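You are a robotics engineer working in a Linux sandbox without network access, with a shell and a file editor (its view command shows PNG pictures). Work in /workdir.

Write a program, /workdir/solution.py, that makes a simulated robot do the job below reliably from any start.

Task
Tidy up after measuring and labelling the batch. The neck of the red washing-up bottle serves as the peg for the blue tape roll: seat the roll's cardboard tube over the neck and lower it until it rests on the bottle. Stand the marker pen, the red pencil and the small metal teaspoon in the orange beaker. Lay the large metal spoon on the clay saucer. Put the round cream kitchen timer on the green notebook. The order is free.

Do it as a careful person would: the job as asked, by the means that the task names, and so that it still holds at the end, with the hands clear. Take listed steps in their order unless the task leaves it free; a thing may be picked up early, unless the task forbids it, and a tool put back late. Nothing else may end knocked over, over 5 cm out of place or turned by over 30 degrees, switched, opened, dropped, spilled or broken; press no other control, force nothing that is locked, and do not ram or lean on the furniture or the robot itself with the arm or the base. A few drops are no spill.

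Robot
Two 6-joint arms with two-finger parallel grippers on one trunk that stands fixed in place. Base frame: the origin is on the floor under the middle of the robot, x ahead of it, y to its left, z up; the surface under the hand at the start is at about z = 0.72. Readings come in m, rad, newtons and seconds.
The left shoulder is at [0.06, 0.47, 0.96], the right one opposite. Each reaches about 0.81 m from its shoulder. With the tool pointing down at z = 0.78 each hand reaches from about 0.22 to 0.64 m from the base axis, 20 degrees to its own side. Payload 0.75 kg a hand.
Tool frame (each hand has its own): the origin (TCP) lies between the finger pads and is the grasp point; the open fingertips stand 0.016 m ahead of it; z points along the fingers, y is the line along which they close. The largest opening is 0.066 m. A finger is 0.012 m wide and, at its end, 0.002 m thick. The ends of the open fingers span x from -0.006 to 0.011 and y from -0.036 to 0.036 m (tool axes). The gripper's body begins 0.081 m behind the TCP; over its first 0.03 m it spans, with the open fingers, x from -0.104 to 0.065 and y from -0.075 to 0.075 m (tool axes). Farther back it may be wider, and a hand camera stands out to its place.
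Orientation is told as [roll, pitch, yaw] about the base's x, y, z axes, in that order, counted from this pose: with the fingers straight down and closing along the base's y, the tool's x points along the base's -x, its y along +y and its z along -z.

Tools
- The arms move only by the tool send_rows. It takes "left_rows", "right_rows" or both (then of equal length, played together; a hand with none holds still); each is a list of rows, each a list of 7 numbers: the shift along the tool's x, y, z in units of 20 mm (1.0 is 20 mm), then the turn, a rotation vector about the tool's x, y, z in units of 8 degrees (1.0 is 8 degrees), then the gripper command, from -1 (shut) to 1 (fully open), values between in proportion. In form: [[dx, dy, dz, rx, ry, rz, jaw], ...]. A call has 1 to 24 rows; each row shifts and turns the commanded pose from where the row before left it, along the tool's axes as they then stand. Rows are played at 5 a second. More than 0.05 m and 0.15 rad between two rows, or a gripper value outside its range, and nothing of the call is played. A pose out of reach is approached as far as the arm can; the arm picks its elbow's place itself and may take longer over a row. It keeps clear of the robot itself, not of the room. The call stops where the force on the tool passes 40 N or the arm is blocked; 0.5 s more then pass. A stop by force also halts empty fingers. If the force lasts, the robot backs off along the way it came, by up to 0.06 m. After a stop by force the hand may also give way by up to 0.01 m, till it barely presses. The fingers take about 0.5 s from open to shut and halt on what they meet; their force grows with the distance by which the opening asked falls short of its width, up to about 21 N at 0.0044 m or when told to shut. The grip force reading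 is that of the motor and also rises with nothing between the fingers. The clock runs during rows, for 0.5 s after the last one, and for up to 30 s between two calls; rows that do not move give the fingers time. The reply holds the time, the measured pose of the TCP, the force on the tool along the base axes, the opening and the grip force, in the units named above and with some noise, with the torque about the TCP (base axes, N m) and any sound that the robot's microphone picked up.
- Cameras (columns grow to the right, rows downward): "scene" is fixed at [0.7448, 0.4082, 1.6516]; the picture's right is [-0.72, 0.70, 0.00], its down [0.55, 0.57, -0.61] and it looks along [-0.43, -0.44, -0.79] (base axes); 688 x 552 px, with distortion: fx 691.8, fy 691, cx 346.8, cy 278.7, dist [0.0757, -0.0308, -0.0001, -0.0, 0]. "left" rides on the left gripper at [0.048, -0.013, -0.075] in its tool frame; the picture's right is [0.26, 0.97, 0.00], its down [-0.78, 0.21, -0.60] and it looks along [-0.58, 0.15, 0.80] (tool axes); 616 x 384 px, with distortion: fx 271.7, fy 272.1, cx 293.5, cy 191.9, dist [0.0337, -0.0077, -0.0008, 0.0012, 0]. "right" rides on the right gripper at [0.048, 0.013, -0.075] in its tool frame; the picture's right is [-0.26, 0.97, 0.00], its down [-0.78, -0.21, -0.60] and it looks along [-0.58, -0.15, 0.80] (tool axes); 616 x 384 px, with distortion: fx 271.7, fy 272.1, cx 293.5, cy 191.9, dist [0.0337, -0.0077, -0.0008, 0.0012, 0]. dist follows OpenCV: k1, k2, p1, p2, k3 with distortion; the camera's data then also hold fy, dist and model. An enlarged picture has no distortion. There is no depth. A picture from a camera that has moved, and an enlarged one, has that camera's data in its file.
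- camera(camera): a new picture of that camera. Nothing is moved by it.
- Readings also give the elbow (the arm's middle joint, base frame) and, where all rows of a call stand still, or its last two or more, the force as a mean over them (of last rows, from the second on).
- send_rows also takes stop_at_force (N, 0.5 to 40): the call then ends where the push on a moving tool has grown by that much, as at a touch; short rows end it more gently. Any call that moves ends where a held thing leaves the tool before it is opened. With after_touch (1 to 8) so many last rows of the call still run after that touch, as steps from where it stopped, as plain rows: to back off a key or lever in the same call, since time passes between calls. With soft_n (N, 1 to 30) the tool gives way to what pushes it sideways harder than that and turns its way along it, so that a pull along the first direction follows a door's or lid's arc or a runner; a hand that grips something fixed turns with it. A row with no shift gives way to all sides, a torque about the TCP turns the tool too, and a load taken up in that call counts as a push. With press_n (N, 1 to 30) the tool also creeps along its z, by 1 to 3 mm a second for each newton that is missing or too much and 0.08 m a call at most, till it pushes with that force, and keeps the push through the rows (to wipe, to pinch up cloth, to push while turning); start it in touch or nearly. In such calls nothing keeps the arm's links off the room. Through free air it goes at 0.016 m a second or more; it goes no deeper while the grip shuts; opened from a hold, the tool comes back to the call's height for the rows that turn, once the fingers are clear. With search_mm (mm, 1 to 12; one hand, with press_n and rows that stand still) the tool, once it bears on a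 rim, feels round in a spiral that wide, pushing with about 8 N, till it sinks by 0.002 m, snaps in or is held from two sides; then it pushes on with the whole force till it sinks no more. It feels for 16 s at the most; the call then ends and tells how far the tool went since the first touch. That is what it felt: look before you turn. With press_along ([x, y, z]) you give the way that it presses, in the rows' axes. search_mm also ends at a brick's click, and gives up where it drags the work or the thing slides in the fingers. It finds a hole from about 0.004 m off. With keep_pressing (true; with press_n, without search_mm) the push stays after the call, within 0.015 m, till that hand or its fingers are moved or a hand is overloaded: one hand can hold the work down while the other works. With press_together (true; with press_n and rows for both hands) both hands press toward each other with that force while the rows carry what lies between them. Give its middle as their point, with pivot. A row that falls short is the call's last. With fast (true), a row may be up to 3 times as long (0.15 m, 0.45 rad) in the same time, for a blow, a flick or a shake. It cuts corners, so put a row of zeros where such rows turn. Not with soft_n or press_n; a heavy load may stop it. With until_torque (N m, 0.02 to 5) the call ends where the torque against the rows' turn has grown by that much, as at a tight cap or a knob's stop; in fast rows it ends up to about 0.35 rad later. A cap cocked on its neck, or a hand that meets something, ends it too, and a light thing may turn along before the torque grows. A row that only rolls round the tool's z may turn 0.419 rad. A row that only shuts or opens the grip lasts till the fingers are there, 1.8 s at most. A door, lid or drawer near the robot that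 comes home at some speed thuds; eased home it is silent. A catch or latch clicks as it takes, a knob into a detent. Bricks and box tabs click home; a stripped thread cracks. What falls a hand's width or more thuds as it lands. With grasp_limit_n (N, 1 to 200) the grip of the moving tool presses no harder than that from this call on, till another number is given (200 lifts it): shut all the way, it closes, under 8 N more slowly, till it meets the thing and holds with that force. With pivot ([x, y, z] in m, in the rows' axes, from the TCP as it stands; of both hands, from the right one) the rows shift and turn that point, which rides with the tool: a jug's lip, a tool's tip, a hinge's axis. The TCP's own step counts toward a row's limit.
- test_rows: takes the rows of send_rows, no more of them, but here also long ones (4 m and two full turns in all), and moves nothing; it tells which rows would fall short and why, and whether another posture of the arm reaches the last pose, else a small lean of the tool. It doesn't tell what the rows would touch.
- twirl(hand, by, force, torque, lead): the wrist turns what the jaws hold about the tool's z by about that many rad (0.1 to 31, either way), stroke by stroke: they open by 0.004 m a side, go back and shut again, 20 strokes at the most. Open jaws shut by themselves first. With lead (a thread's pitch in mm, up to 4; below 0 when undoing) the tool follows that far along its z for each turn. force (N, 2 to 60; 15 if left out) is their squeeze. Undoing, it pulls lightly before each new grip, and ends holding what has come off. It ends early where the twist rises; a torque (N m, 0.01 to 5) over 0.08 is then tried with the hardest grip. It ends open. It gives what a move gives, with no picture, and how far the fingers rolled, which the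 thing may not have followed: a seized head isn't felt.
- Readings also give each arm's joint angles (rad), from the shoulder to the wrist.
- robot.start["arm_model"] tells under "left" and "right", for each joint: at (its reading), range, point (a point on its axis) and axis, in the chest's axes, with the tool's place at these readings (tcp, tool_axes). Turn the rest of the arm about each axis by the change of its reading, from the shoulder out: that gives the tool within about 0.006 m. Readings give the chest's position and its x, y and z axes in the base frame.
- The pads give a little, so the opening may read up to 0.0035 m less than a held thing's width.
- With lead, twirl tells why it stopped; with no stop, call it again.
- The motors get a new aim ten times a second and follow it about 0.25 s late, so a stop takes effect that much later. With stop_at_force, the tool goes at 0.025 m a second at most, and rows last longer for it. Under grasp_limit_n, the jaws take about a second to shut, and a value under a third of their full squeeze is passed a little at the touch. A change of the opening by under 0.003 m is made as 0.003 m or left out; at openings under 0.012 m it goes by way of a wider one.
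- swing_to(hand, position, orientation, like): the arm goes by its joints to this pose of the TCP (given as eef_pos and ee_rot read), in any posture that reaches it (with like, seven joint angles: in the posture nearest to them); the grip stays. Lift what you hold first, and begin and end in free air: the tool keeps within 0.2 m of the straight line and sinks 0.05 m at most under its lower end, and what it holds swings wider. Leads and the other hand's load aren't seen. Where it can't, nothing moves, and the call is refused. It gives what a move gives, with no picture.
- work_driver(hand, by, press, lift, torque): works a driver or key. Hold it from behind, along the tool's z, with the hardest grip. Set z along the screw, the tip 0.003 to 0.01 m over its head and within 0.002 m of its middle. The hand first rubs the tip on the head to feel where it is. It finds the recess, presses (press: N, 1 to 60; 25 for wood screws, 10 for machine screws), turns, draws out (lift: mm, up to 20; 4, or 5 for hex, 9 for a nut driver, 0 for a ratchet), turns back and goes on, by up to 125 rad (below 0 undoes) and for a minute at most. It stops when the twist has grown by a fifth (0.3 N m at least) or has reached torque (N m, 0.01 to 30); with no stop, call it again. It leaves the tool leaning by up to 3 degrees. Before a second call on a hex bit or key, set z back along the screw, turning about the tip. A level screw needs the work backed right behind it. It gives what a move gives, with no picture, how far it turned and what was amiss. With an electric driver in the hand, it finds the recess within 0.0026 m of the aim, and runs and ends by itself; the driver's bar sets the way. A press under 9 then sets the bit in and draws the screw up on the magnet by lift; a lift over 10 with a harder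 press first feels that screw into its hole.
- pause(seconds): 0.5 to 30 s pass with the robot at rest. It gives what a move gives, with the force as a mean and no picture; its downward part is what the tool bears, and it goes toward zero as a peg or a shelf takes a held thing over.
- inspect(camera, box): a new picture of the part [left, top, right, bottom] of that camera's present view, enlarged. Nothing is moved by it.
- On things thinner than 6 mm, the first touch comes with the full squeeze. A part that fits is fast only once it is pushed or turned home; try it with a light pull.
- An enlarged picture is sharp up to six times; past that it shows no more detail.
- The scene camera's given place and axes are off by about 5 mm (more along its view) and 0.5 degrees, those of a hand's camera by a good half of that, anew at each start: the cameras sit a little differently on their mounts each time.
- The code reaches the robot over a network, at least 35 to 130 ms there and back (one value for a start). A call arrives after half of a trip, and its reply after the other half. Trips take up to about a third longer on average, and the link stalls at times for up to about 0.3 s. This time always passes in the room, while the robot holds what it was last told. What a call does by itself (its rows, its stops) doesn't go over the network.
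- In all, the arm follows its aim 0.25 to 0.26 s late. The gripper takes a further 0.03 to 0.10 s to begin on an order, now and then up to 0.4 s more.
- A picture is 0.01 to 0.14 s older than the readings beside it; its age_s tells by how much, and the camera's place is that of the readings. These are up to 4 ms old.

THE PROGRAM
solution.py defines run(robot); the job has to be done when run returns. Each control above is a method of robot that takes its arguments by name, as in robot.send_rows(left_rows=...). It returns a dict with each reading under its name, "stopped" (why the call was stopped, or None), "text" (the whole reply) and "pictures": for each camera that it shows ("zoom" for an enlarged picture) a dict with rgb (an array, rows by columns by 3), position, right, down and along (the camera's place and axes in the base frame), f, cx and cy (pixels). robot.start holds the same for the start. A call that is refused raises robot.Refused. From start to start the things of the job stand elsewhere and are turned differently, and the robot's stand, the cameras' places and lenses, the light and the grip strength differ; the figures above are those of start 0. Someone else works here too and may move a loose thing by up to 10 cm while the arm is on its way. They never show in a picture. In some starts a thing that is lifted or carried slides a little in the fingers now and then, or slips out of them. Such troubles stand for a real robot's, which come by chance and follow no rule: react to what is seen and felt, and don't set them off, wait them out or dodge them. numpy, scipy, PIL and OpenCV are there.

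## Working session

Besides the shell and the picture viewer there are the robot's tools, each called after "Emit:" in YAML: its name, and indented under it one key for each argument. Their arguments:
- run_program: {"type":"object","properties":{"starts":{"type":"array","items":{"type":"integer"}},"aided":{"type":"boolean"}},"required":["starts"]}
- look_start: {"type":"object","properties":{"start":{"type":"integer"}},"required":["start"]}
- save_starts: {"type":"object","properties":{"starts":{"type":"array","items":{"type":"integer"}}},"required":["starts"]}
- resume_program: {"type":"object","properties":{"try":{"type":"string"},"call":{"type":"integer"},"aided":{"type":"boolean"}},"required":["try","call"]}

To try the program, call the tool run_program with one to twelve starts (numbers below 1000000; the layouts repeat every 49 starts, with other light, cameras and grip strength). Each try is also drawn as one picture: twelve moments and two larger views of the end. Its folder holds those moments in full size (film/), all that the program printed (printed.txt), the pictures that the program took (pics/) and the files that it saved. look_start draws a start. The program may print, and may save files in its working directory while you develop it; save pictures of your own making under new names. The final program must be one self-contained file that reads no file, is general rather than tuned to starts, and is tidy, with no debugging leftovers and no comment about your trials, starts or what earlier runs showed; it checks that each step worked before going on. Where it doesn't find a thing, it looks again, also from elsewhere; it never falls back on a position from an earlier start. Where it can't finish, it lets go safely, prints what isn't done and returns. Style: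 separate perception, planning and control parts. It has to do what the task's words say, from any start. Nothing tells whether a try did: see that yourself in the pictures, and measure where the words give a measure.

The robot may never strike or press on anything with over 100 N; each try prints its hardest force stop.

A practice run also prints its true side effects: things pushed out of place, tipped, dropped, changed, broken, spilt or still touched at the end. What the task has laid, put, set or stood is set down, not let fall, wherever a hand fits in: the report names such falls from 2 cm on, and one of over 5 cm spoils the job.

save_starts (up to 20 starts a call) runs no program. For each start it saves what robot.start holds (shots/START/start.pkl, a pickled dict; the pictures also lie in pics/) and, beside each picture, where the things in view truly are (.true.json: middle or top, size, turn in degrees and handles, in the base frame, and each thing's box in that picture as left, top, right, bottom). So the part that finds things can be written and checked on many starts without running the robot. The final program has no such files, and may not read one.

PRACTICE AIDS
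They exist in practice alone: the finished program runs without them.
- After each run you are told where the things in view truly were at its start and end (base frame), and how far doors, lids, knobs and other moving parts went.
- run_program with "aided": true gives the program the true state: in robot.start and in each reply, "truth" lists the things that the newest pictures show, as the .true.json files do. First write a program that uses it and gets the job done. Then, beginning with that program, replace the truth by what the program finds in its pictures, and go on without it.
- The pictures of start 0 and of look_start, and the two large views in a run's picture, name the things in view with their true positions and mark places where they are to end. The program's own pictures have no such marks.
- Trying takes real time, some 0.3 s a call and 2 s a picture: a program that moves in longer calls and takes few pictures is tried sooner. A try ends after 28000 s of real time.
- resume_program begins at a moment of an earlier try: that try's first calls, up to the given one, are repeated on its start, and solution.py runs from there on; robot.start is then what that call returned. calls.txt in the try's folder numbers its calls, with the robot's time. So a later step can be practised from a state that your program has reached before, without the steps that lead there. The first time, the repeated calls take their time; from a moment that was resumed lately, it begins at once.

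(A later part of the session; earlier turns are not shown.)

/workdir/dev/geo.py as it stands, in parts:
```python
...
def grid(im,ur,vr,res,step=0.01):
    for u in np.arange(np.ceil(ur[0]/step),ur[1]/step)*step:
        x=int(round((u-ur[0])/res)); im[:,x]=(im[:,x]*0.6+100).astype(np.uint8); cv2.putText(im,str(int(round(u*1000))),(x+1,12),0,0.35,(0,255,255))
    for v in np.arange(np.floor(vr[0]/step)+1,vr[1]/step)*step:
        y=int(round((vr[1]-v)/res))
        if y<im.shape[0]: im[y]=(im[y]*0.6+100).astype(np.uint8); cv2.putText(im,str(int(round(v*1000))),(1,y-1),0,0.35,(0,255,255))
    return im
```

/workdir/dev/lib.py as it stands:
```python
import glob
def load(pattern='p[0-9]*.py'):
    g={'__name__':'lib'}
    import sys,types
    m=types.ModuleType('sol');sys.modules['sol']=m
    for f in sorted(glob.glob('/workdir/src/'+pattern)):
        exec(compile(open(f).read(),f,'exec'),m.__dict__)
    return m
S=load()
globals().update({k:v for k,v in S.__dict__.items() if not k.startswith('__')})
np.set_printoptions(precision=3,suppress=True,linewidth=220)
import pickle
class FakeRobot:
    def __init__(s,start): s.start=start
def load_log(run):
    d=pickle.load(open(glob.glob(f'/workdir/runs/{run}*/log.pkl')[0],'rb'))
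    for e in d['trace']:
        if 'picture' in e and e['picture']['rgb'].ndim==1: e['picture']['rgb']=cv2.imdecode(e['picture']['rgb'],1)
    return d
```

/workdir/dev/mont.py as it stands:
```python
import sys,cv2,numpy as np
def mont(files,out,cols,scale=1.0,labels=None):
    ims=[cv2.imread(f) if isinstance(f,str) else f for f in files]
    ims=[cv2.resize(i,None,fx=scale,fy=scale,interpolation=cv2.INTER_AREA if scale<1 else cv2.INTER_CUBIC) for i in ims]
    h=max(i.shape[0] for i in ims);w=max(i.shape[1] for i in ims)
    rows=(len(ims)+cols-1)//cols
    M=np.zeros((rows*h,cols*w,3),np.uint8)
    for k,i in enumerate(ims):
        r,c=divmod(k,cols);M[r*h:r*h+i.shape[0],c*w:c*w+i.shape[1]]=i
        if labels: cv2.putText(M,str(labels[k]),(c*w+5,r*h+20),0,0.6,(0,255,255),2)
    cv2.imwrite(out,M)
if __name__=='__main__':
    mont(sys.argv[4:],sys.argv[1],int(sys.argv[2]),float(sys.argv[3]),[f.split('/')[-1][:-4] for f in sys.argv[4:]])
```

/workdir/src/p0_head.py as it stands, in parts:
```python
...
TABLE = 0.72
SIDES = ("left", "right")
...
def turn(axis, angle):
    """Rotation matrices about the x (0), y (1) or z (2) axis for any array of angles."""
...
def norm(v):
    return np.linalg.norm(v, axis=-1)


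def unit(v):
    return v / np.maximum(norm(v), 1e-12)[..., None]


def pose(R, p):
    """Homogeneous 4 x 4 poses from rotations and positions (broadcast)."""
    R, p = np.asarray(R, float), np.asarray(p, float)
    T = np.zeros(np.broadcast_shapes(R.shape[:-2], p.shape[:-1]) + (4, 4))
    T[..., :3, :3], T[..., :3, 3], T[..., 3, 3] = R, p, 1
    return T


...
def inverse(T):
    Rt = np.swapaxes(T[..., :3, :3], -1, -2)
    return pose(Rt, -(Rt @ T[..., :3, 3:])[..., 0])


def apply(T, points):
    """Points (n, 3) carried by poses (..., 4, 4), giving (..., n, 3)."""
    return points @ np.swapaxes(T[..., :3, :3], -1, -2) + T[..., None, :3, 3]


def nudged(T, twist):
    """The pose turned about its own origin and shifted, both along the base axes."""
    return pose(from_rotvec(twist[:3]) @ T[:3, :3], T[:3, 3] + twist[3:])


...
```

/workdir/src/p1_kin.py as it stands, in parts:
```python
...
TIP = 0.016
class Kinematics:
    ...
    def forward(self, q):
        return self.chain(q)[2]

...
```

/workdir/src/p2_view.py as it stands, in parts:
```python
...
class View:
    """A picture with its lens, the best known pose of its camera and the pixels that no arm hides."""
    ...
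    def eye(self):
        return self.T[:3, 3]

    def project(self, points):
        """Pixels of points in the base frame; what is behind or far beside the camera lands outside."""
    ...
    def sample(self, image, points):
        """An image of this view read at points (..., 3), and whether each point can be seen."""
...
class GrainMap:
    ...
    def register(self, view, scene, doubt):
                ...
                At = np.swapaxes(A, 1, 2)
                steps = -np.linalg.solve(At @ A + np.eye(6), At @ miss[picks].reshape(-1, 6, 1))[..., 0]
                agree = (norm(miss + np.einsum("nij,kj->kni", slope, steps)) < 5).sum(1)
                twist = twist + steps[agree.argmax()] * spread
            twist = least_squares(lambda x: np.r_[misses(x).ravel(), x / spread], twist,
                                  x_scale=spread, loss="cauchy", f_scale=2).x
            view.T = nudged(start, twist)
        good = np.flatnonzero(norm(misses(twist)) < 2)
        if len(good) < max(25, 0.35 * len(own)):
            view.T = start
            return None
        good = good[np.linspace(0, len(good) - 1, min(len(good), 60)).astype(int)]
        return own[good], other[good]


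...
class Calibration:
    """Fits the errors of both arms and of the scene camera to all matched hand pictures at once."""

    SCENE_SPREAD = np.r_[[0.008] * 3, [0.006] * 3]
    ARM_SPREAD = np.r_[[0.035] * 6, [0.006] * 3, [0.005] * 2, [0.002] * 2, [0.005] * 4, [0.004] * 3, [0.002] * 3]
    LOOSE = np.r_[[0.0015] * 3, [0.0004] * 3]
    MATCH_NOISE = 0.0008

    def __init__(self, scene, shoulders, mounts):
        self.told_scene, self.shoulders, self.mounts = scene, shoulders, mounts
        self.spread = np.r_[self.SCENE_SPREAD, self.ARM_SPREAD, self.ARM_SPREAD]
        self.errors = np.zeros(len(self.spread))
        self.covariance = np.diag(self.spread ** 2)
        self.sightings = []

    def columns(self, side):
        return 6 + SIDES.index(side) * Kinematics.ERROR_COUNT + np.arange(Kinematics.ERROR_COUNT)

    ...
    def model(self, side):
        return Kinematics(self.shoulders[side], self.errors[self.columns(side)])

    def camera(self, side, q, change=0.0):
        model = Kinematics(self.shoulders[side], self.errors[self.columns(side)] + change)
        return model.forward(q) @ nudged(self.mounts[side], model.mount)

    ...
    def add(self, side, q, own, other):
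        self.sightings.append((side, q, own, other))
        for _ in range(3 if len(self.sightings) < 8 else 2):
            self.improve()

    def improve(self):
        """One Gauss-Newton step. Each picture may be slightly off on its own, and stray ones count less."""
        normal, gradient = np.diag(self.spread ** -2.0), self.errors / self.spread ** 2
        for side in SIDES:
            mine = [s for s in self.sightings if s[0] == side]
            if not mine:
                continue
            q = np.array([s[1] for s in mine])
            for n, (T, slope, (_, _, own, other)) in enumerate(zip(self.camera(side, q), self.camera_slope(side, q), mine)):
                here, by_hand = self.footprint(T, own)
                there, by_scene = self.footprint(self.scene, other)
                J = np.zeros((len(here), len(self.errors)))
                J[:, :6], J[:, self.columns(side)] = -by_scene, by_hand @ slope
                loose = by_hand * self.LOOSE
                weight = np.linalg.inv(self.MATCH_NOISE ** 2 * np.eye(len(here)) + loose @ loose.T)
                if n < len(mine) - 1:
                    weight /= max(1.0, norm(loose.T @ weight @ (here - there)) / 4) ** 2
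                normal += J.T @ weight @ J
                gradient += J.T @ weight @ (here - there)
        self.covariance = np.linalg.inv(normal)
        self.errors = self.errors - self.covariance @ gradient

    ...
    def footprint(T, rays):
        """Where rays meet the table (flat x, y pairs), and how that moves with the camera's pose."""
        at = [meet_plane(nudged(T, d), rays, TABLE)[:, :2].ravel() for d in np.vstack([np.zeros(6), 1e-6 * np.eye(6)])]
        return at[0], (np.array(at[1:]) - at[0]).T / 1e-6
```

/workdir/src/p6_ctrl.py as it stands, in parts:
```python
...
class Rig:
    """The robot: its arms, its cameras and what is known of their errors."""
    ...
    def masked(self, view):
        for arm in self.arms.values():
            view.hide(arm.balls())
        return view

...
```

```bash
cd /workdir/dev; cat > t5.py <<'E'
from lib import *
import sys
for run in sys.argv[1:]:
    d=load_log(run);rig=Rig(FakeRobot(d['start']));cal=rig.calibration
    cal.sightings=d['sightings'];cal.errors=d['errors'];cal.improve()
    R=[]
    for s,q,own,other in cal.sightings:
        T=cal.camera(s,q);h,J=cal.footprint(T,own);t,_=cal.footprint(cal.scene,other)
        P=np.diag(1/np.r_[[0.01]*3,[0.005]*3]**2)*0.0004**2
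        C=np.linalg.inv(J.T@J+P);x=C@J.T@(t-h);tcp=cal.model(s).forward(q)[:3,3];C=C*0.0004**2
        r=np.r_[np.degrees(x[:3]),(x[3:]+np.cross(x[:3],tcp-T[:3,3]))*1000,np.std(t-h-J@x)*1000];R.append(r)
        if norm(r[:3])>0.4 or norm(r[3:6])>1.5: print('  ',s,q.round(2),r.round(2),'sd',np.degrees(np.sqrt(np.diag(C)[:3])).max().round(2),len(own))
    print(run,len(R),np.sqrt(np.mean(np.square(R),0)).round(2),'scene',(cal.errors[:6]*1000).round(1))
    for s in SIDES: print('      ',cal.errors[cal.columns(s)].round(4)*1000)
E
python t5.py 007_start1 007_start2 007_start3 007_start4
```

```text
   left [-0.36 -0.45  2.42 -0.09  0.61  1.32] [-0.21 -0.09 -0.25  1.18  1.37 -1.18  0.39] sd 0.04 60
   left [-0.28  0.21  2.25 -0.27  0.43  0.64] [-0.03  0.22  0.45  2.32 -1.23 -0.94  0.34] sd 0.19 40
   right [ 1.08  0.81  1.03 -0.48  0.89  0.25] [ 0.08  0.16 -0.03 -0.85 -0.98  1.58  0.33] sd 0.12 34
   right [0.05 0.28 2.4  0.91 0.74 0.8 ] [ 1.2   0.44  0.03  0.38 -1.67  2.73  0.39] sd 0.3 45
007_start1 32 [0.24 0.15 0.11 0.55 0.55 0.74 0.33] scene [ 2.1 -2.9  1.8 -3.2 -6.3 -5.6]
       [ 25.8   1.1   0.3 -88.3  -3.6   2.3   2.    1.9  -1.3  -2.3  -7.5  -1.4   0.1   0.7   4.3  -2.   -0.6   1.4  -6.8  -0.3   3.2   0.9  -1.6]
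       [ 13.1   9.2  -4.5 -52.    9.  -14.1   1.2   4.4  -1.2  -4.4  -3.1  -1.5  -2.2  -1.4  -0.1  -0.6  -0.3   4.7  -1.1  -0.6  -2.3   1.5   0.8]
   left [-1.14  0.74  1.56  0.74  0.22  2.17] [ 0.42  0.11 -0.04 -0.02 -0.52  0.31  0.24] sd 0.1 60
   right [ 0.71  0.44  2.26  2.14  0.79 -1.09] [ 0.05  0.31  0.09  0.23 -1.4   1.1   0.41] sd 0.08 60
007_start2 30 [0.11 0.14 0.09 0.34 0.44 0.53 0.31] scene [-1.2 -9.3 -4.5 -6.3 -3.3 -4.5]
       [ -9.3   3.8   7.7  21.8 -18.7 -37.4   1.3   0.5   0.9   0.7  -4.9   0.1  -0.3  -1.    1.6  -0.    0.3  -2.8   1.3  -0.3   3.7  -1.8  -8.8]
       [  0.   -4.7   5.6  -5.   19.3 -57.    5.    2.8  -1.   -0.6   0.6  -0.1  -0.3   0.1  -1.2   2.8  -0.4  -2.9  -0.   -0.9   1.2   1.3  -0.4]
   left [-1.04  0.64  1.39  0.4   0.47 -1.47] [ 0.21 -0.27 -0.11 -0.1   0.74 -1.73  0.34] sd 0.06 60
   left [-1.18  0.61  1.59  0.71  0.43 -1.73] [ 1.07 -0.02  1.14 -0.59 -4.77  0.16  0.36] sd 0.22 40
   left [-0.89  0.41  2.07 -1.    0.48  1.33] [ 0.24  0.8   0.27  0.7  -1.05  0.35  0.32] sd 0.22 31
   left [-0.68  0.6   0.92  0.09  1.17 -0.41] [-0.2  -0.38  0.14 -1.1   0.04  0.02  0.41] sd 0.11 60
   left [-1.05  0.84  1.18 -0.18  0.74 -2.54] [-0.12 -0.51 -0.1   0.    0.08  0.3   0.38] sd 0.26 47
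   right [1.11 0.71 1.41 0.33 0.82 2.35] [ 1.67 -2.46 -0.1  -3.66 -1.57  5.24  0.38] sd 0.17 42
   right [ 1.11  0.57  1.84 -0.98  0.25 -2.31] [-0.3   0.27  0.04  0.79  0.45 -0.28  0.28] sd 0.09 60
007_start3 25 [0.42 0.55 0.26 0.88 1.12 1.16 0.34] scene [ 3.7  4.1 -2.3 -6.1  1.1 -3.9]
       [-26.9   3.9   7.1  60.8  22.2 -16.3   7.6  -3.2  -0.3   9.4  -4.1  -2.1  -1.5  -2.2  -0.8  -2.   -4.1   2.7   1.2   0.   -1.9  -0.6   2.5]
       [-10.8  -4.7   1.1  20.8   3.1 -72.9  -1.5   2.2  -0.1   4.1   1.3  -2.   -1.6   1.3   4.4  -0.    1.8  -2.7   0.8  -1.3  -0.7   1.7  -0.2]
   left [-0.72  0.63  1.    0.45  0.92 -0.48] [ 0.22  0.31  0.21  1.97 -1.87  0.5   0.27] sd 0.27 43
   right [0.96 0.65 1.69 0.96 0.71 1.67] [-0.42  0.88 -0.24  1.1   1.08  0.59  0.24] sd 0.35 26
007_start4 31 [0.11 0.18 0.1  0.5  0.54 0.31 0.28] scene [ 2.8  1.5 -2.1 -2.6  2.8  2.4]
       [  8.5  -4.9   1.2 -17.3   3.6 -36.3   0.2  -3.6  -1.7  -1.5   3.4  -2.1  -1.6   0.5  -0.2  -0.3   0.4  -1.5   2.4  -0.3  -5.3   0.3   4.5]
       [ -1.    1.9  -7.5  13.1   9.1 -41.1   2.3   0.8  -1.6   1.9   1.5  -2.2  -1.5   0.2   1.3   1.3  -0.9  -1.3  -1.3  -0.3  -0.5  -1.6   2.5]
```

```bash
cd /workdir/dev; cat > t6.py <<'E'
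from lib import *
from mont import mont
import sys
ims=[]
for run in sys.argv[1:]:
    d=load_log(run);rig=Rig(FakeRobot(d['start']));cal=rig.calibration;cal.errors=d['errors']
    for s in SIDES:
        P=[e for e in d['trace'] if e.get('camera')==s]
        im=np.percentile([e['picture']['rgb'] for e in P],80,axis=0).astype(np.uint8)[...,::-1]
        im=(255*(im/255)**0.6).astype(np.uint8)
        big=cv2.resize(im,None,fx=5,fy=5,interpolation=cv2.INTER_CUBIC)
        for mount,col in((np.zeros(6),(0,0,255)),(cal.model(s).mount,(0,255,0))):
            v=View(P[0]['picture'],nudged(cal.mounts[s],mount))
            for sg in(-1,1):
                pts=np.array([[0.008+0.29*.02,sg*(0.033+0.095*.02),TIP-.02],[0.008,sg*0.033,TIP],[-0.003,sg*0.033,TIP],[-0.003-.29*.02,sg*(0.033+0.095*.02),TIP-.02]])
                cv2.polylines(big,[((v.project(pts)+0.5)*5).astype(np.int32)],False,col,1)
        for sg in(-1,1):
            c=((v.project(np.array([0.003,sg*0.033,TIP]))+0.5)*5).astype(int)
            ims.append(big[c[1]-160:c[1]+160,c[0]-160:c[0]+160].copy())
mont(ims,'m.png',4,1.0)
E
python t6.py 007_start1 007_start2 007_start3 007_start4
```

```text
(no output)
```

View /workdir/dev/m.png

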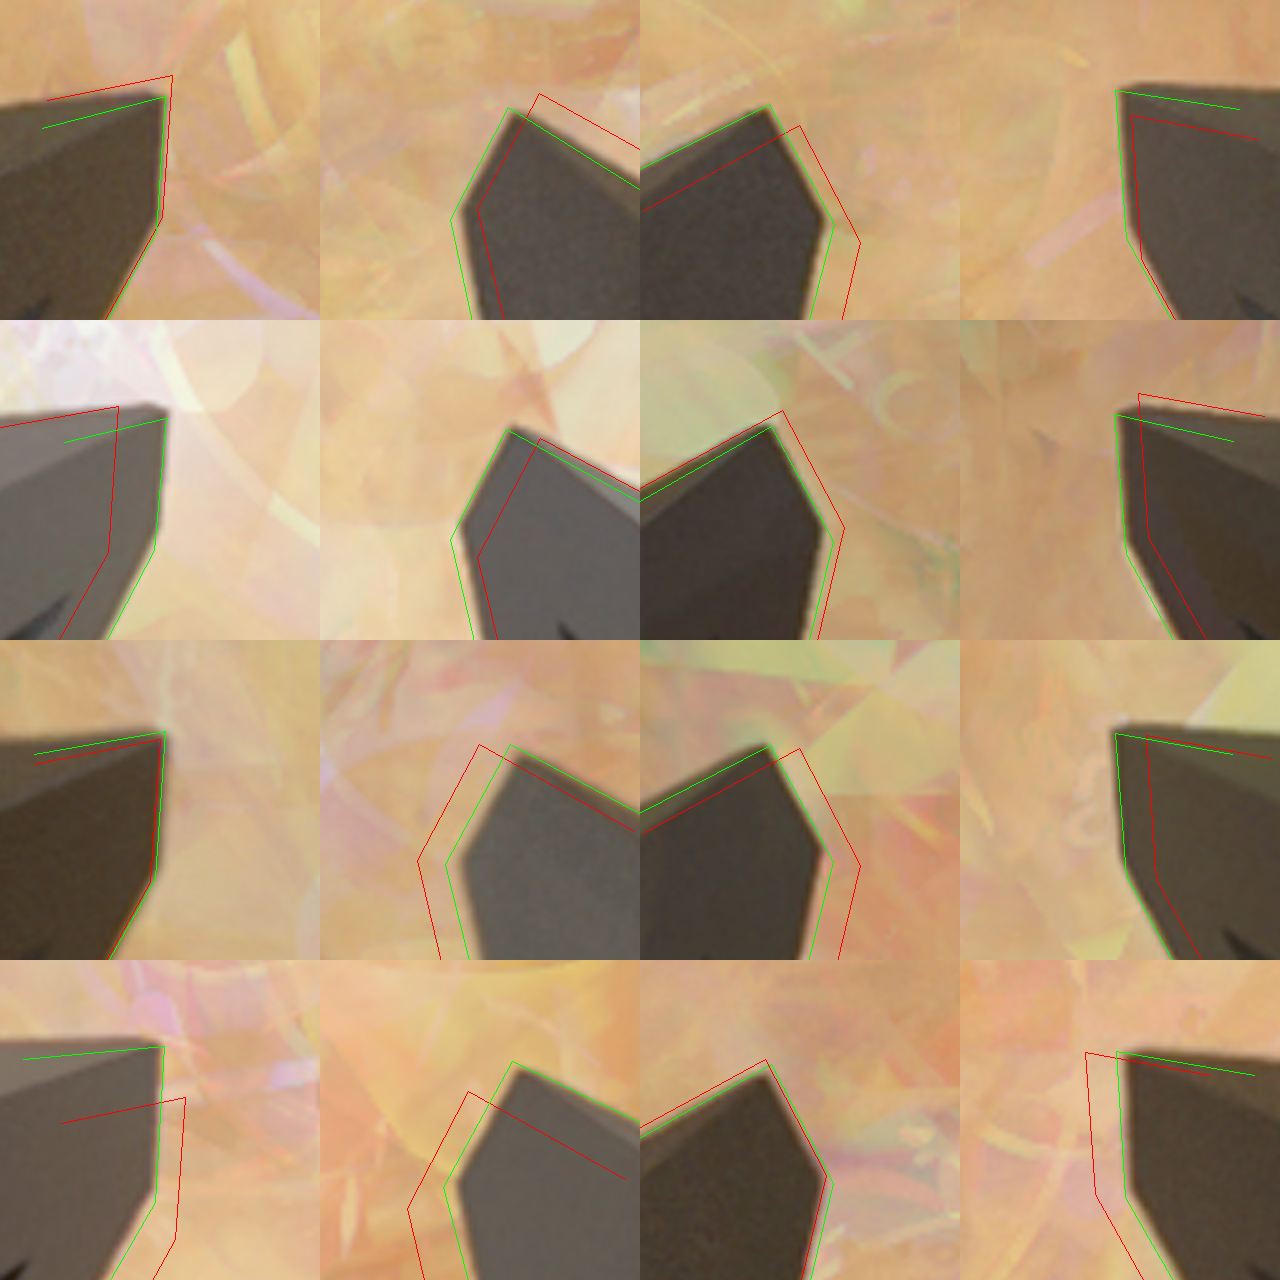

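```bash
cd /workdir; python - <<'E'
p='/workdir/src/p2_view.py';s=open(p).read()
s=s.replace("good = good[np.linspace(0, len(good) - 1, min(len(good), 60)).astype(int)]","good = good[::max(5, len(good) // 60)]")
s=s.replace("if len(good) < max(25, 0.35 * len(own)):","if len(good) < max(40, 0.35 * len(own)):")
s=s.replace("[0.004] * 3, [0.002] * 3]","[0.004] * 3, [0.0035] * 3]").replace("MATCH_NOISE = 0.0008","MATCH_NOISE = 0.0007")
s=s.replace("[0.006] * 3, [0.005] * 2, [0.002] * 2,","[0.004] * 3, [0.004] * 2, [0.0015] * 2,")
s=s.replace('''        for _ in range(3 if len(self.sightings) < 8 else 2):
            self.improve()

    def improve(self):''','''        for trusted in (1, 1, 0, 0):
            self.improve(trusted)

    def improve(self, trusted=0):''').replace("if n < len(mine) - 1:","if n < len(mine) - trusted:")
open(p,'w').write(s)
E
cd dev; cat >> lib.py <<'E'
from mont import mont
def calibrated(run):
    d=load_log(run);rig=Rig(FakeRobot(d['start']));cal=rig.calibration;cal.errors=d['errors']
    for a in rig.arms.values(): a.model=cal.model(a.side)
    views=[]
    for e in d['trace']:
        c=e.get('camera')
        if c is None or c=='full': continue
        rig.reply=e['reply']
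        v=View(e['picture'],cal.scene if c=='scene' else cal.camera(c,rig.arms[c].q));v.cam=c;v.about=e.get('about');v.reply=e['reply']
        views.append(rig.masked(v))
    return d,rig,views
def tpose(t,z=TABLE): return pose(turn(2,np.radians(t['yaw'])),[*t['centre'][:2],z])
def plane_img(v,T,ur,vr,res,ax=(0,1),off=0.0,step=0.01):
    U,V=np.meshgrid(np.arange(ur[0],ur[1],res),np.arange(vr[1],vr[0],-res));P=np.zeros(U.shape+(3,))+off
    P[...,ax[0]]=U;P[...,ax[1]]=V
    im,seen=v.sample(v.rgb,apply(T,P.reshape(-1,3)).reshape(P.shape));im=im[...,::-1].copy()
    if step:
        from geo import grid
        grid(im,ur,vr,res,step)
    return im,seen.mean()
E
cat > t7.py <<'E'
from lib import *
import sys
name=sys.argv[1];L=float(sys.argv[2]);top=[];side=[]
for run in ('007_start1','007_start2','007_start3','007_start4'):
    d,rig,views=calibrated(run)
    for v in views:
        tr={t['name']:t for t in v.reply.get('truth',[])+[]};t0={t['name']:t for t in d['start']['truth']}
        if name in tr and tr[name]['centre']!=t0[name]['centre']: continue
        T=tpose(t0[name]);e=apply(inverse(T),v.eye[None])[0];res=norm(e)/v.focal[0]
        if v.sample(v.rgb,apply(T,np.c_[np.linspace(-L,L,20),np.zeros((20,2))]))[1].mean()<0.99: continue
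        top.append((res/unit(e)[2]**4,v,T,e));side.append((res/(abs(unit(e)[1])+1e-3)**4,v,T,e))
ims=[];lab=[]
for s,v,T,e in sorted(top,key=lambda x:x[0])[:4]: ims.append(plane_img(v,T,(-L-.01,L+.01),(-.03,.03),L/400,off=0.008)[0]);lab.append('      top %s %s'%(v.cam,unit(e).round(2)))
for s,v,T,e in sorted(side,key=lambda x:x[0])[:6]: ims.append(plane_img(v,T,(-L-.01,L+.01),(-.02,.04),L/400,ax=(0,2))[0]);lab.append('      side %s %s'%(v.cam,unit(e).round(2)))
mont(ims,'m.png',2,1,lab)
E
python t7.py spoon 0.1; cp m.png m1.png; python t7.py teaspoon 0.075
```

```text
(no output)
```

View /workdir/dev/m1.png

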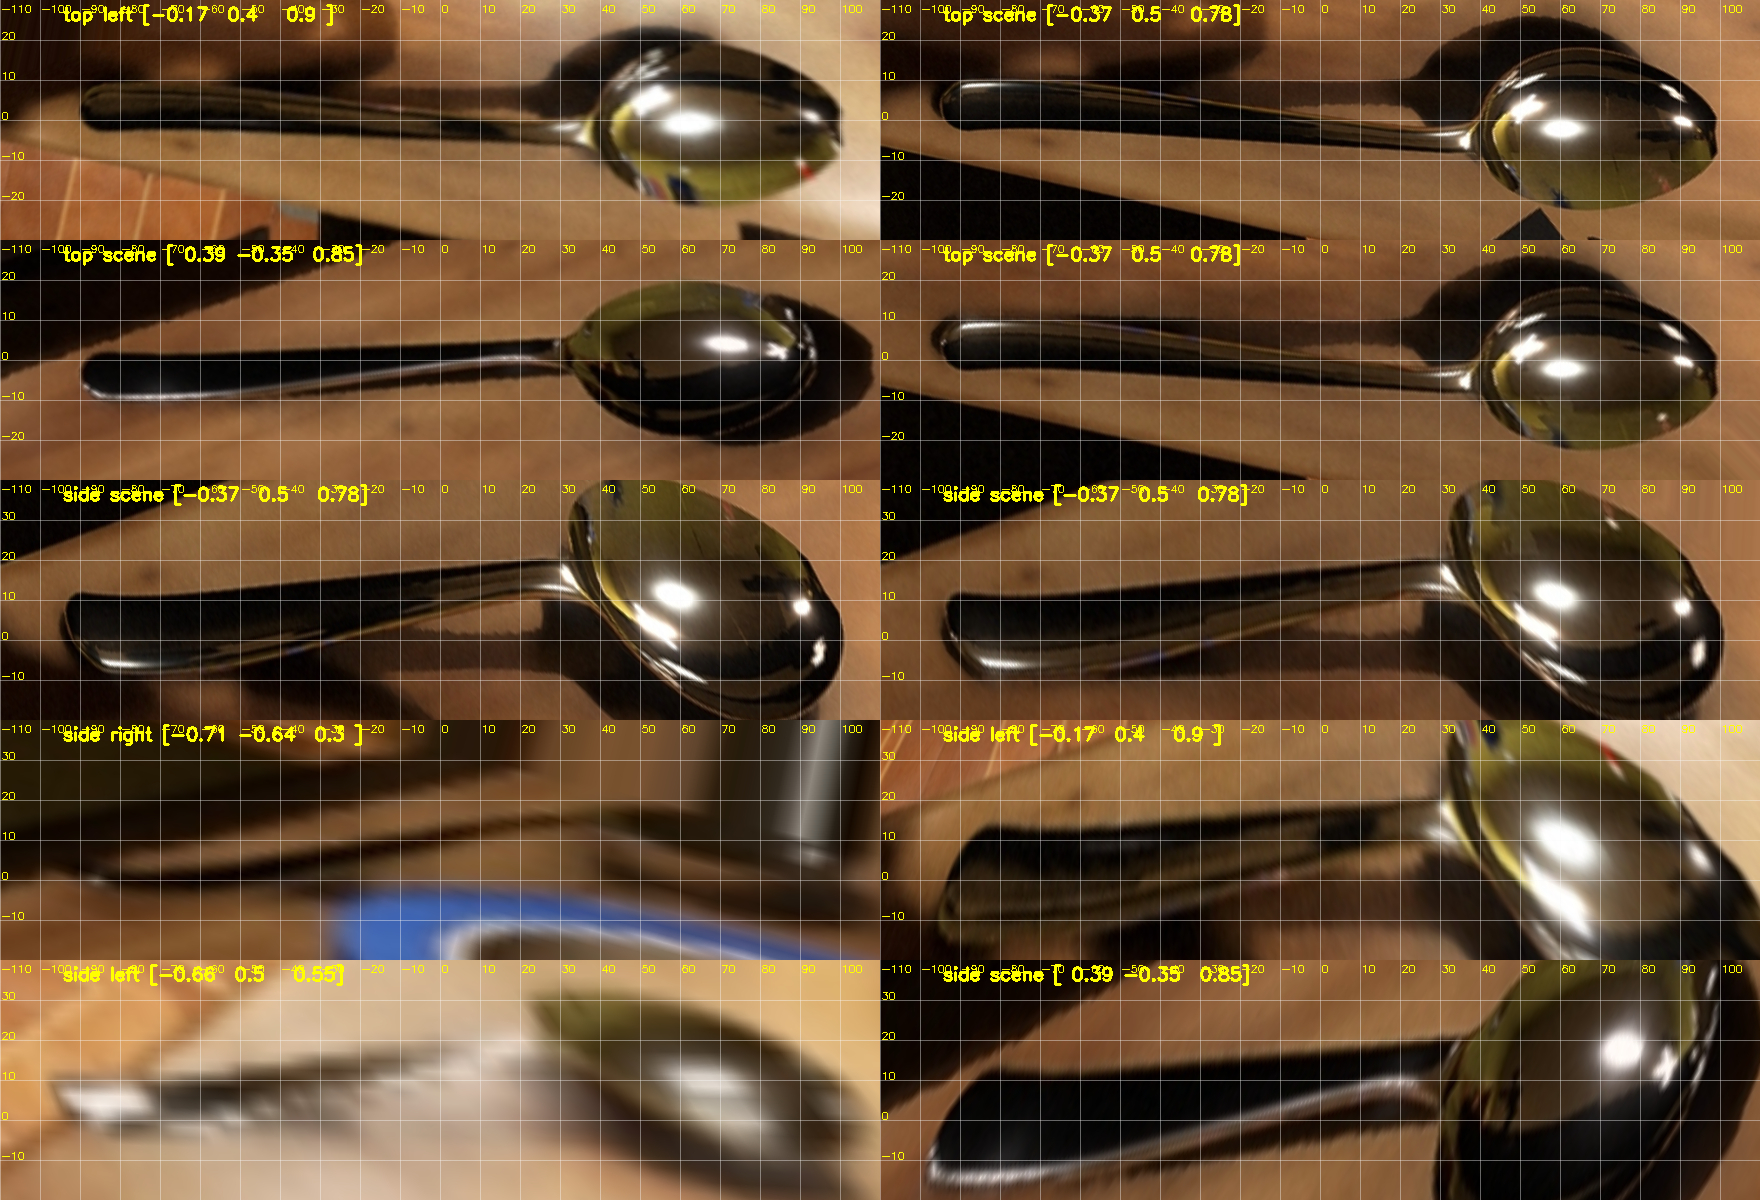

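View /workdir/dev/m.png

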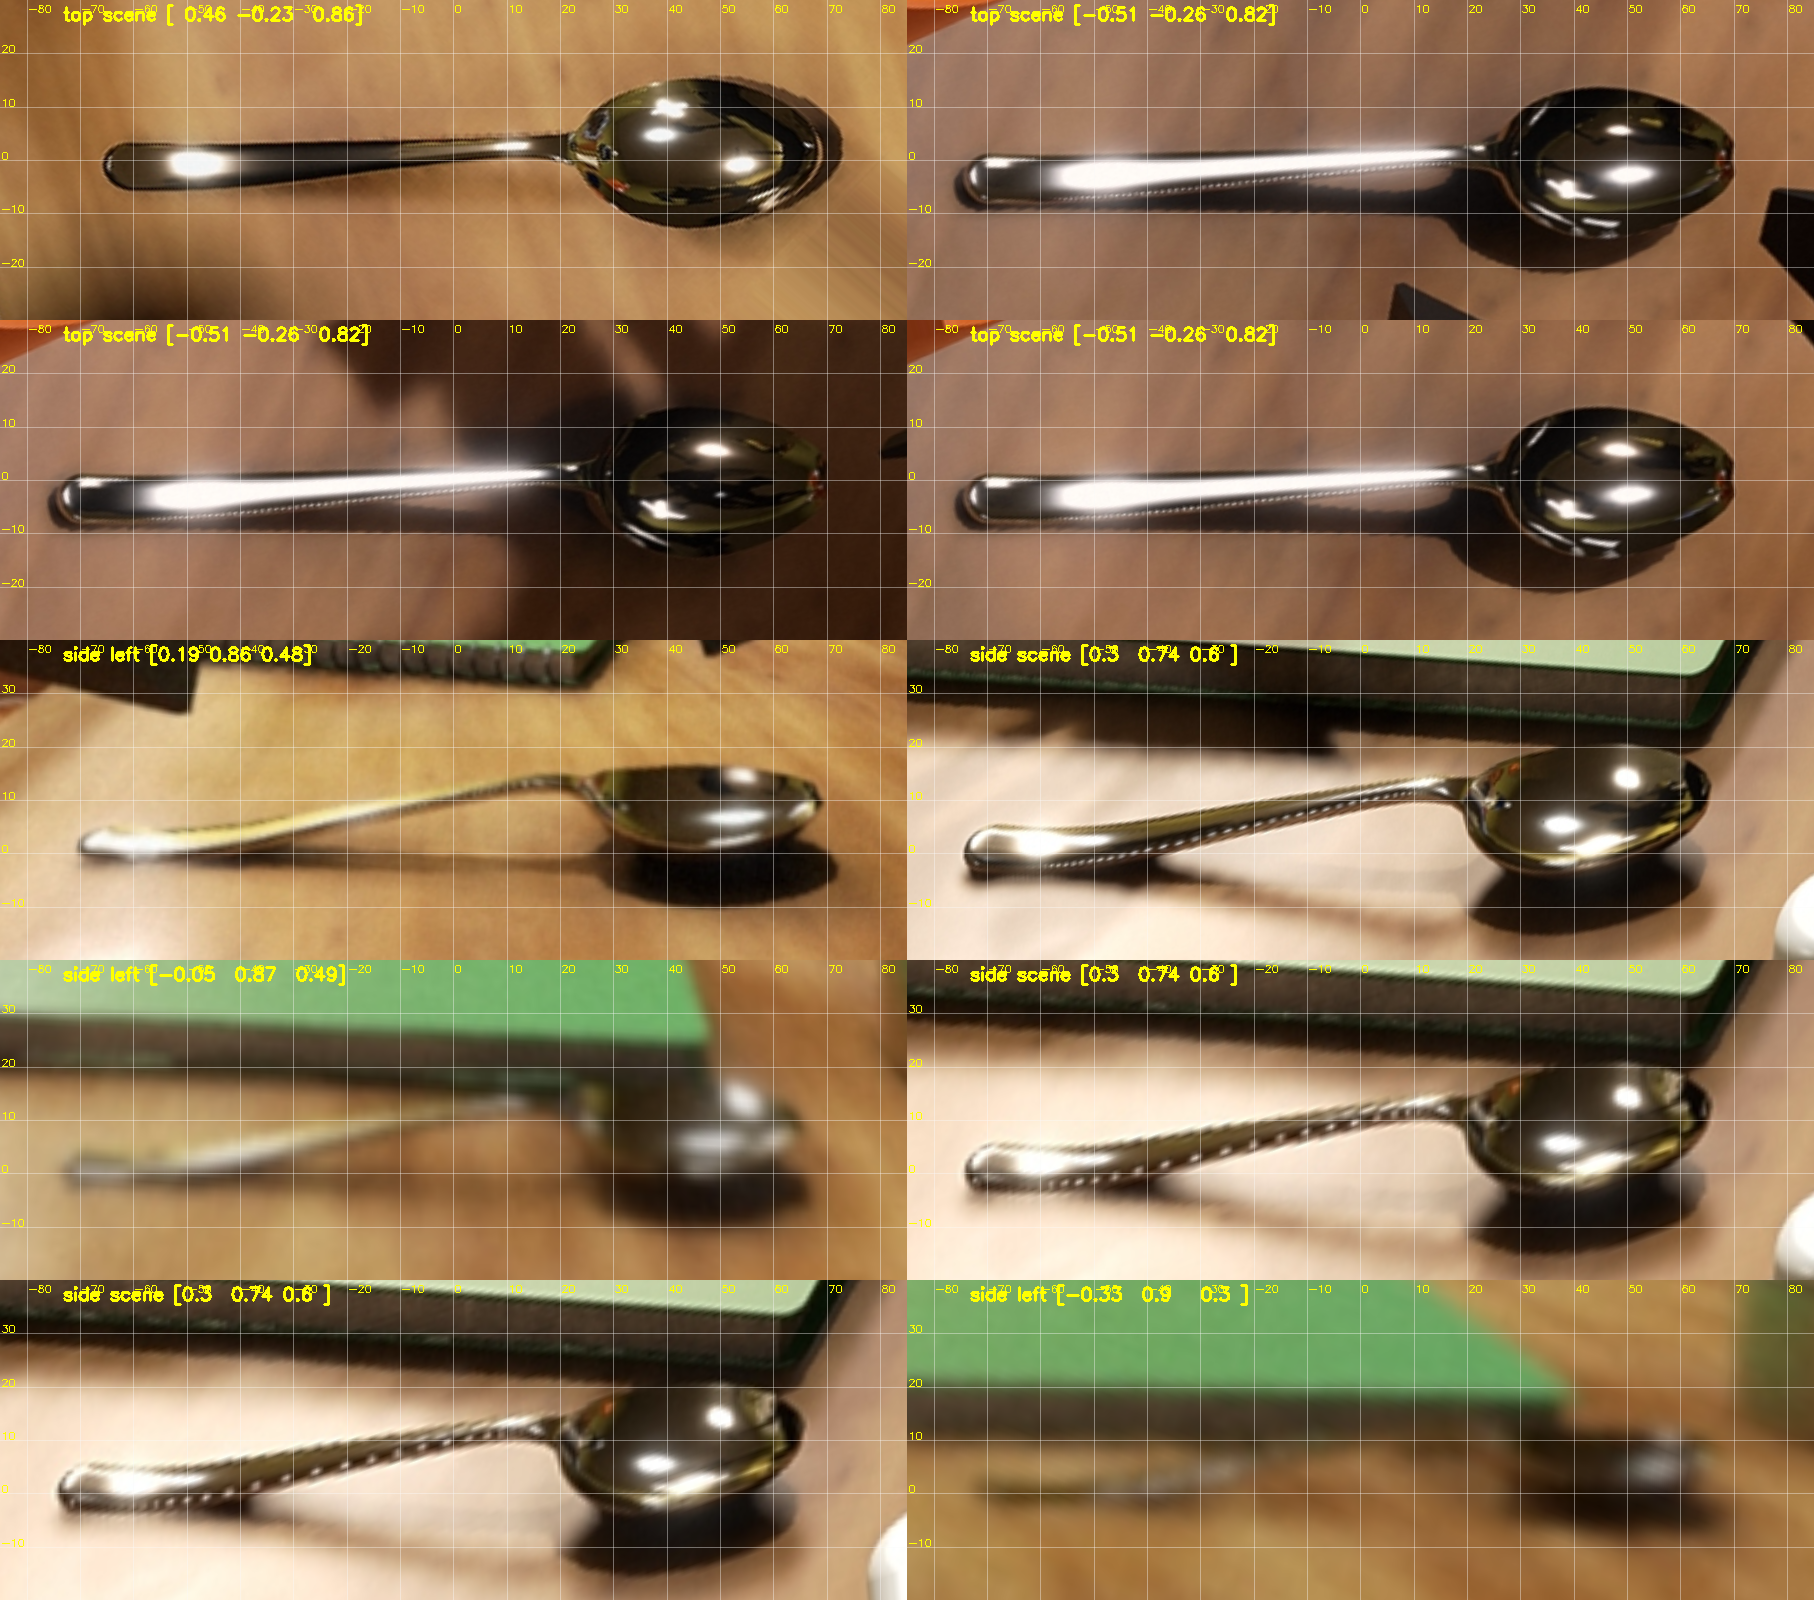

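```bash
cd /workdir/dev; cat > t8.py <<'E'
from lib import *
import sys
for run in sys.argv[1:]:
    d=load_log(run);t0={t['name']:np.array(t['centre']) for t in d['start']['truth']};H=[]
    for e in d['trace']:
        r=e['reply'];H.append(r)
        ch=[t for t in r.get('truth',[]) if t['name'] in t0 and norm(t0[t['name']]-t['centre'])>0.004]
        if ch:
            n=ch[0]['name'];print(run,n,t0[n],ch[0]['centre'])
            for h in H[-7:]: print('    ',h['t'],[round(norm(h[s+'_eef_pos']-t0[n]),3) for s in SIDES],[t['centre'] for t in h.get('truth',[]) if t['name']==n])
            break
E
python t8.py 006 007_start1 007_start2 007_start3 007_start4
cat > t9.py <<'E'
from lib import *
import sys
ims=[];lab=[]
D=[calibrated(r) for r in ('007_start1','007_start2','007_start3','007_start4')]
for name,L,H,zc,res in (('marker pen',.08,.02,.009,0.0002),('pencil',.1,.02,.004,0.00025)):
    top=[]
    for d,rig,views in D:
      for v in views:
        tr={t['name']:t for t in v.reply.get('truth',[])};t0={t['name']:t for t in d['start']['truth']}
        if name in tr and tr[name]['centre']!=t0[name]['centre']: continue
        T=tpose(t0[name]);e=apply(inverse(T),v.eye[None])[0];r=norm(e)/v.focal[0]
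        if v.sample(v.rgb,apply(T,np.c_[np.linspace(-L,L,20),np.zeros((20,2))]))[1].mean()<0.99: continue
        top.append((r/unit(e)[2]**6,v,T,e))
    for s,v,T,e in sorted(top,key=lambda x:x[0])[:4]: ims.append(plane_img(v,T,(-L,L),(-H,H),res,off=zc)[0]);lab.append('      %s %s'%(v.cam,unit(e).round(2)))
mont(ims,'m1.png',2,1,lab);ims=[];lab=[]
for name,W,H,res in (('kitchen timer',.05,.08,0.00023),('orange beaker',.07,.13,0.00036),('plant saucer',.1,.06,0.00045),('washing-up liquid',.07,.24,0.00062)):
    top=[]
    for d,rig,views in D:
      for v in views:
        tr={t['name']:t for t in v.reply.get('truth',[])};t0={t['name']:t for t in d['start']['truth']}
        if name in tr and tr[name]['centre']!=t0[name]['centre']: continue
        T=tpose(t0[name]);e=v.eye-T[:3,3];r=norm(e)/v.focal[0];az=np.arctan2(e[1],e[0]);T[:3,:3]=turn(2,az+np.pi/2);e[2]-=H/2
        if v.sample(v.rgb,apply(T,np.c_[np.linspace(-W,W,20)*.7,np.zeros(20),np.linspace(0,H,20)]))[1].mean()<0.99: continue
        top.append((r/(1-unit(e)[2]**2)**6,v,T,e,np.degrees(az)-t0[name]['yaw']))
    for s,v,T,e,a in sorted(top,key=lambda x:x[0])[:4]: ims.append(plane_img(v,T,(-W,W),(-.01,H),res,ax=(0,2))[0]);lab.append('   %s el%.0f az%.0f'%(v.cam,np.degrees(np.arcsin(unit(e)[2])),a%180))
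mont(ims,'m.png',4,1,lab)
E
python t9.py
```

```text
006 marker pen [ 0.369 -0.088  0.729] [0.288, -0.069, 0.728]
     103.9 [np.float64(0.19), np.float64(0.546)] [[0.369, -0.088, 0.729]]
     103.9 [np.float64(0.19), np.float64(0.546)] [[0.369, -0.088, 0.729]]
     109.6 [np.float64(0.35), np.float64(0.546)] [[0.369, -0.088, 0.729]]
     110.6 [np.float64(0.351), np.float64(0.546)] [[0.369, -0.088, 0.729]]
     111.7 [np.float64(0.35), np.float64(0.546)] [[0.369, -0.088, 0.729]]
     111.7 [np.float64(0.35), np.float64(0.546)] [[0.369, -0.088, 0.729]]
     117.6 [np.float64(0.067), np.float64(0.546)] [[0.288, -0.069, 0.728]]
007_start1 orange beaker [0.579 0.025 0.778] [0.642, -0.024, 0.778]
     119.3 [np.float64(0.119), np.float64(0.695)] [[0.579, 0.025, 0.778]]
     120.1 [np.float64(0.122), np.float64(0.695)] [[0.579, 0.025, 0.778]]
     120.8 [np.float64(0.122), np.float64(0.695)] [[0.579, 0.025, 0.778]]
     121.6 [np.float64(0.122), np.float64(0.695)] [[0.579, 0.025, 0.778]]
     121.6 [np.float64(0.122), np.float64(0.695)] [[0.579, 0.025, 0.778]]
     121.6 [np.float64(0.122), np.float64(0.695)] [[0.579, 0.025, 0.778]]
     130.2 [np.float64(0.244), np.float64(0.695)] [[0.642, -0.024, 0.778]]
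007_start2 masking tape [0.358 0.12  0.732] [0.326, 0.115, 0.732]
     69.5 [np.float64(0.215), np.float64(0.703)] [[0.358, 0.12, 0.732]]
     70.3 [np.float64(0.214), np.float64(0.703)] [[0.358, 0.12, 0.732]]
     71.0 [np.float64(0.214), np.float64(0.703)] [[0.358, 0.12, 0.732]]
     71.9 [np.float64(0.214), np.float64(0.703)] [[0.358, 0.12, 0.732]]
     71.9 [np.float64(0.214), np.float64(0.703)] [[0.358, 0.12, 0.732]]
     75.5 [np.float64(0.084), np.float64(0.703)] [[0.358, 0.12, 0.732]]
     76.3 [np.float64(0.082), np.float64(0.703)] [[0.326, 0.115, 0.732]]
007_start4 pencil [ 0.309 -0.183  0.724] [0.366, -0.193, 0.724]
     109.7 [np.float64(0.324), np.float64(0.469)] [[0.309, -0.183, 0.724]]
     109.7 [np.float64(0.324), np.float64(0.469)] [[0.309, -0.183, 0.724]]
     117.8 [np.float64(0.073), np.float64(0.469)] [[0.309, -0.183, 0.724]]
     118.5 [np.float64(0.071), np.float64(0.469)] [[0.309, -0.183, 0.724]]
     118.5 [np.float64(0.071), np.float64(0.469)] [[0.309, -0.183, 0.724]]
     118.5 [np.float64(0.071), np.float64(0.469)] [[0.309, -0.183, 0.724]]
     129.9 [np.float64(0.753), np.float64(0.469)] [[0.366, -0.193, 0.724]]
```

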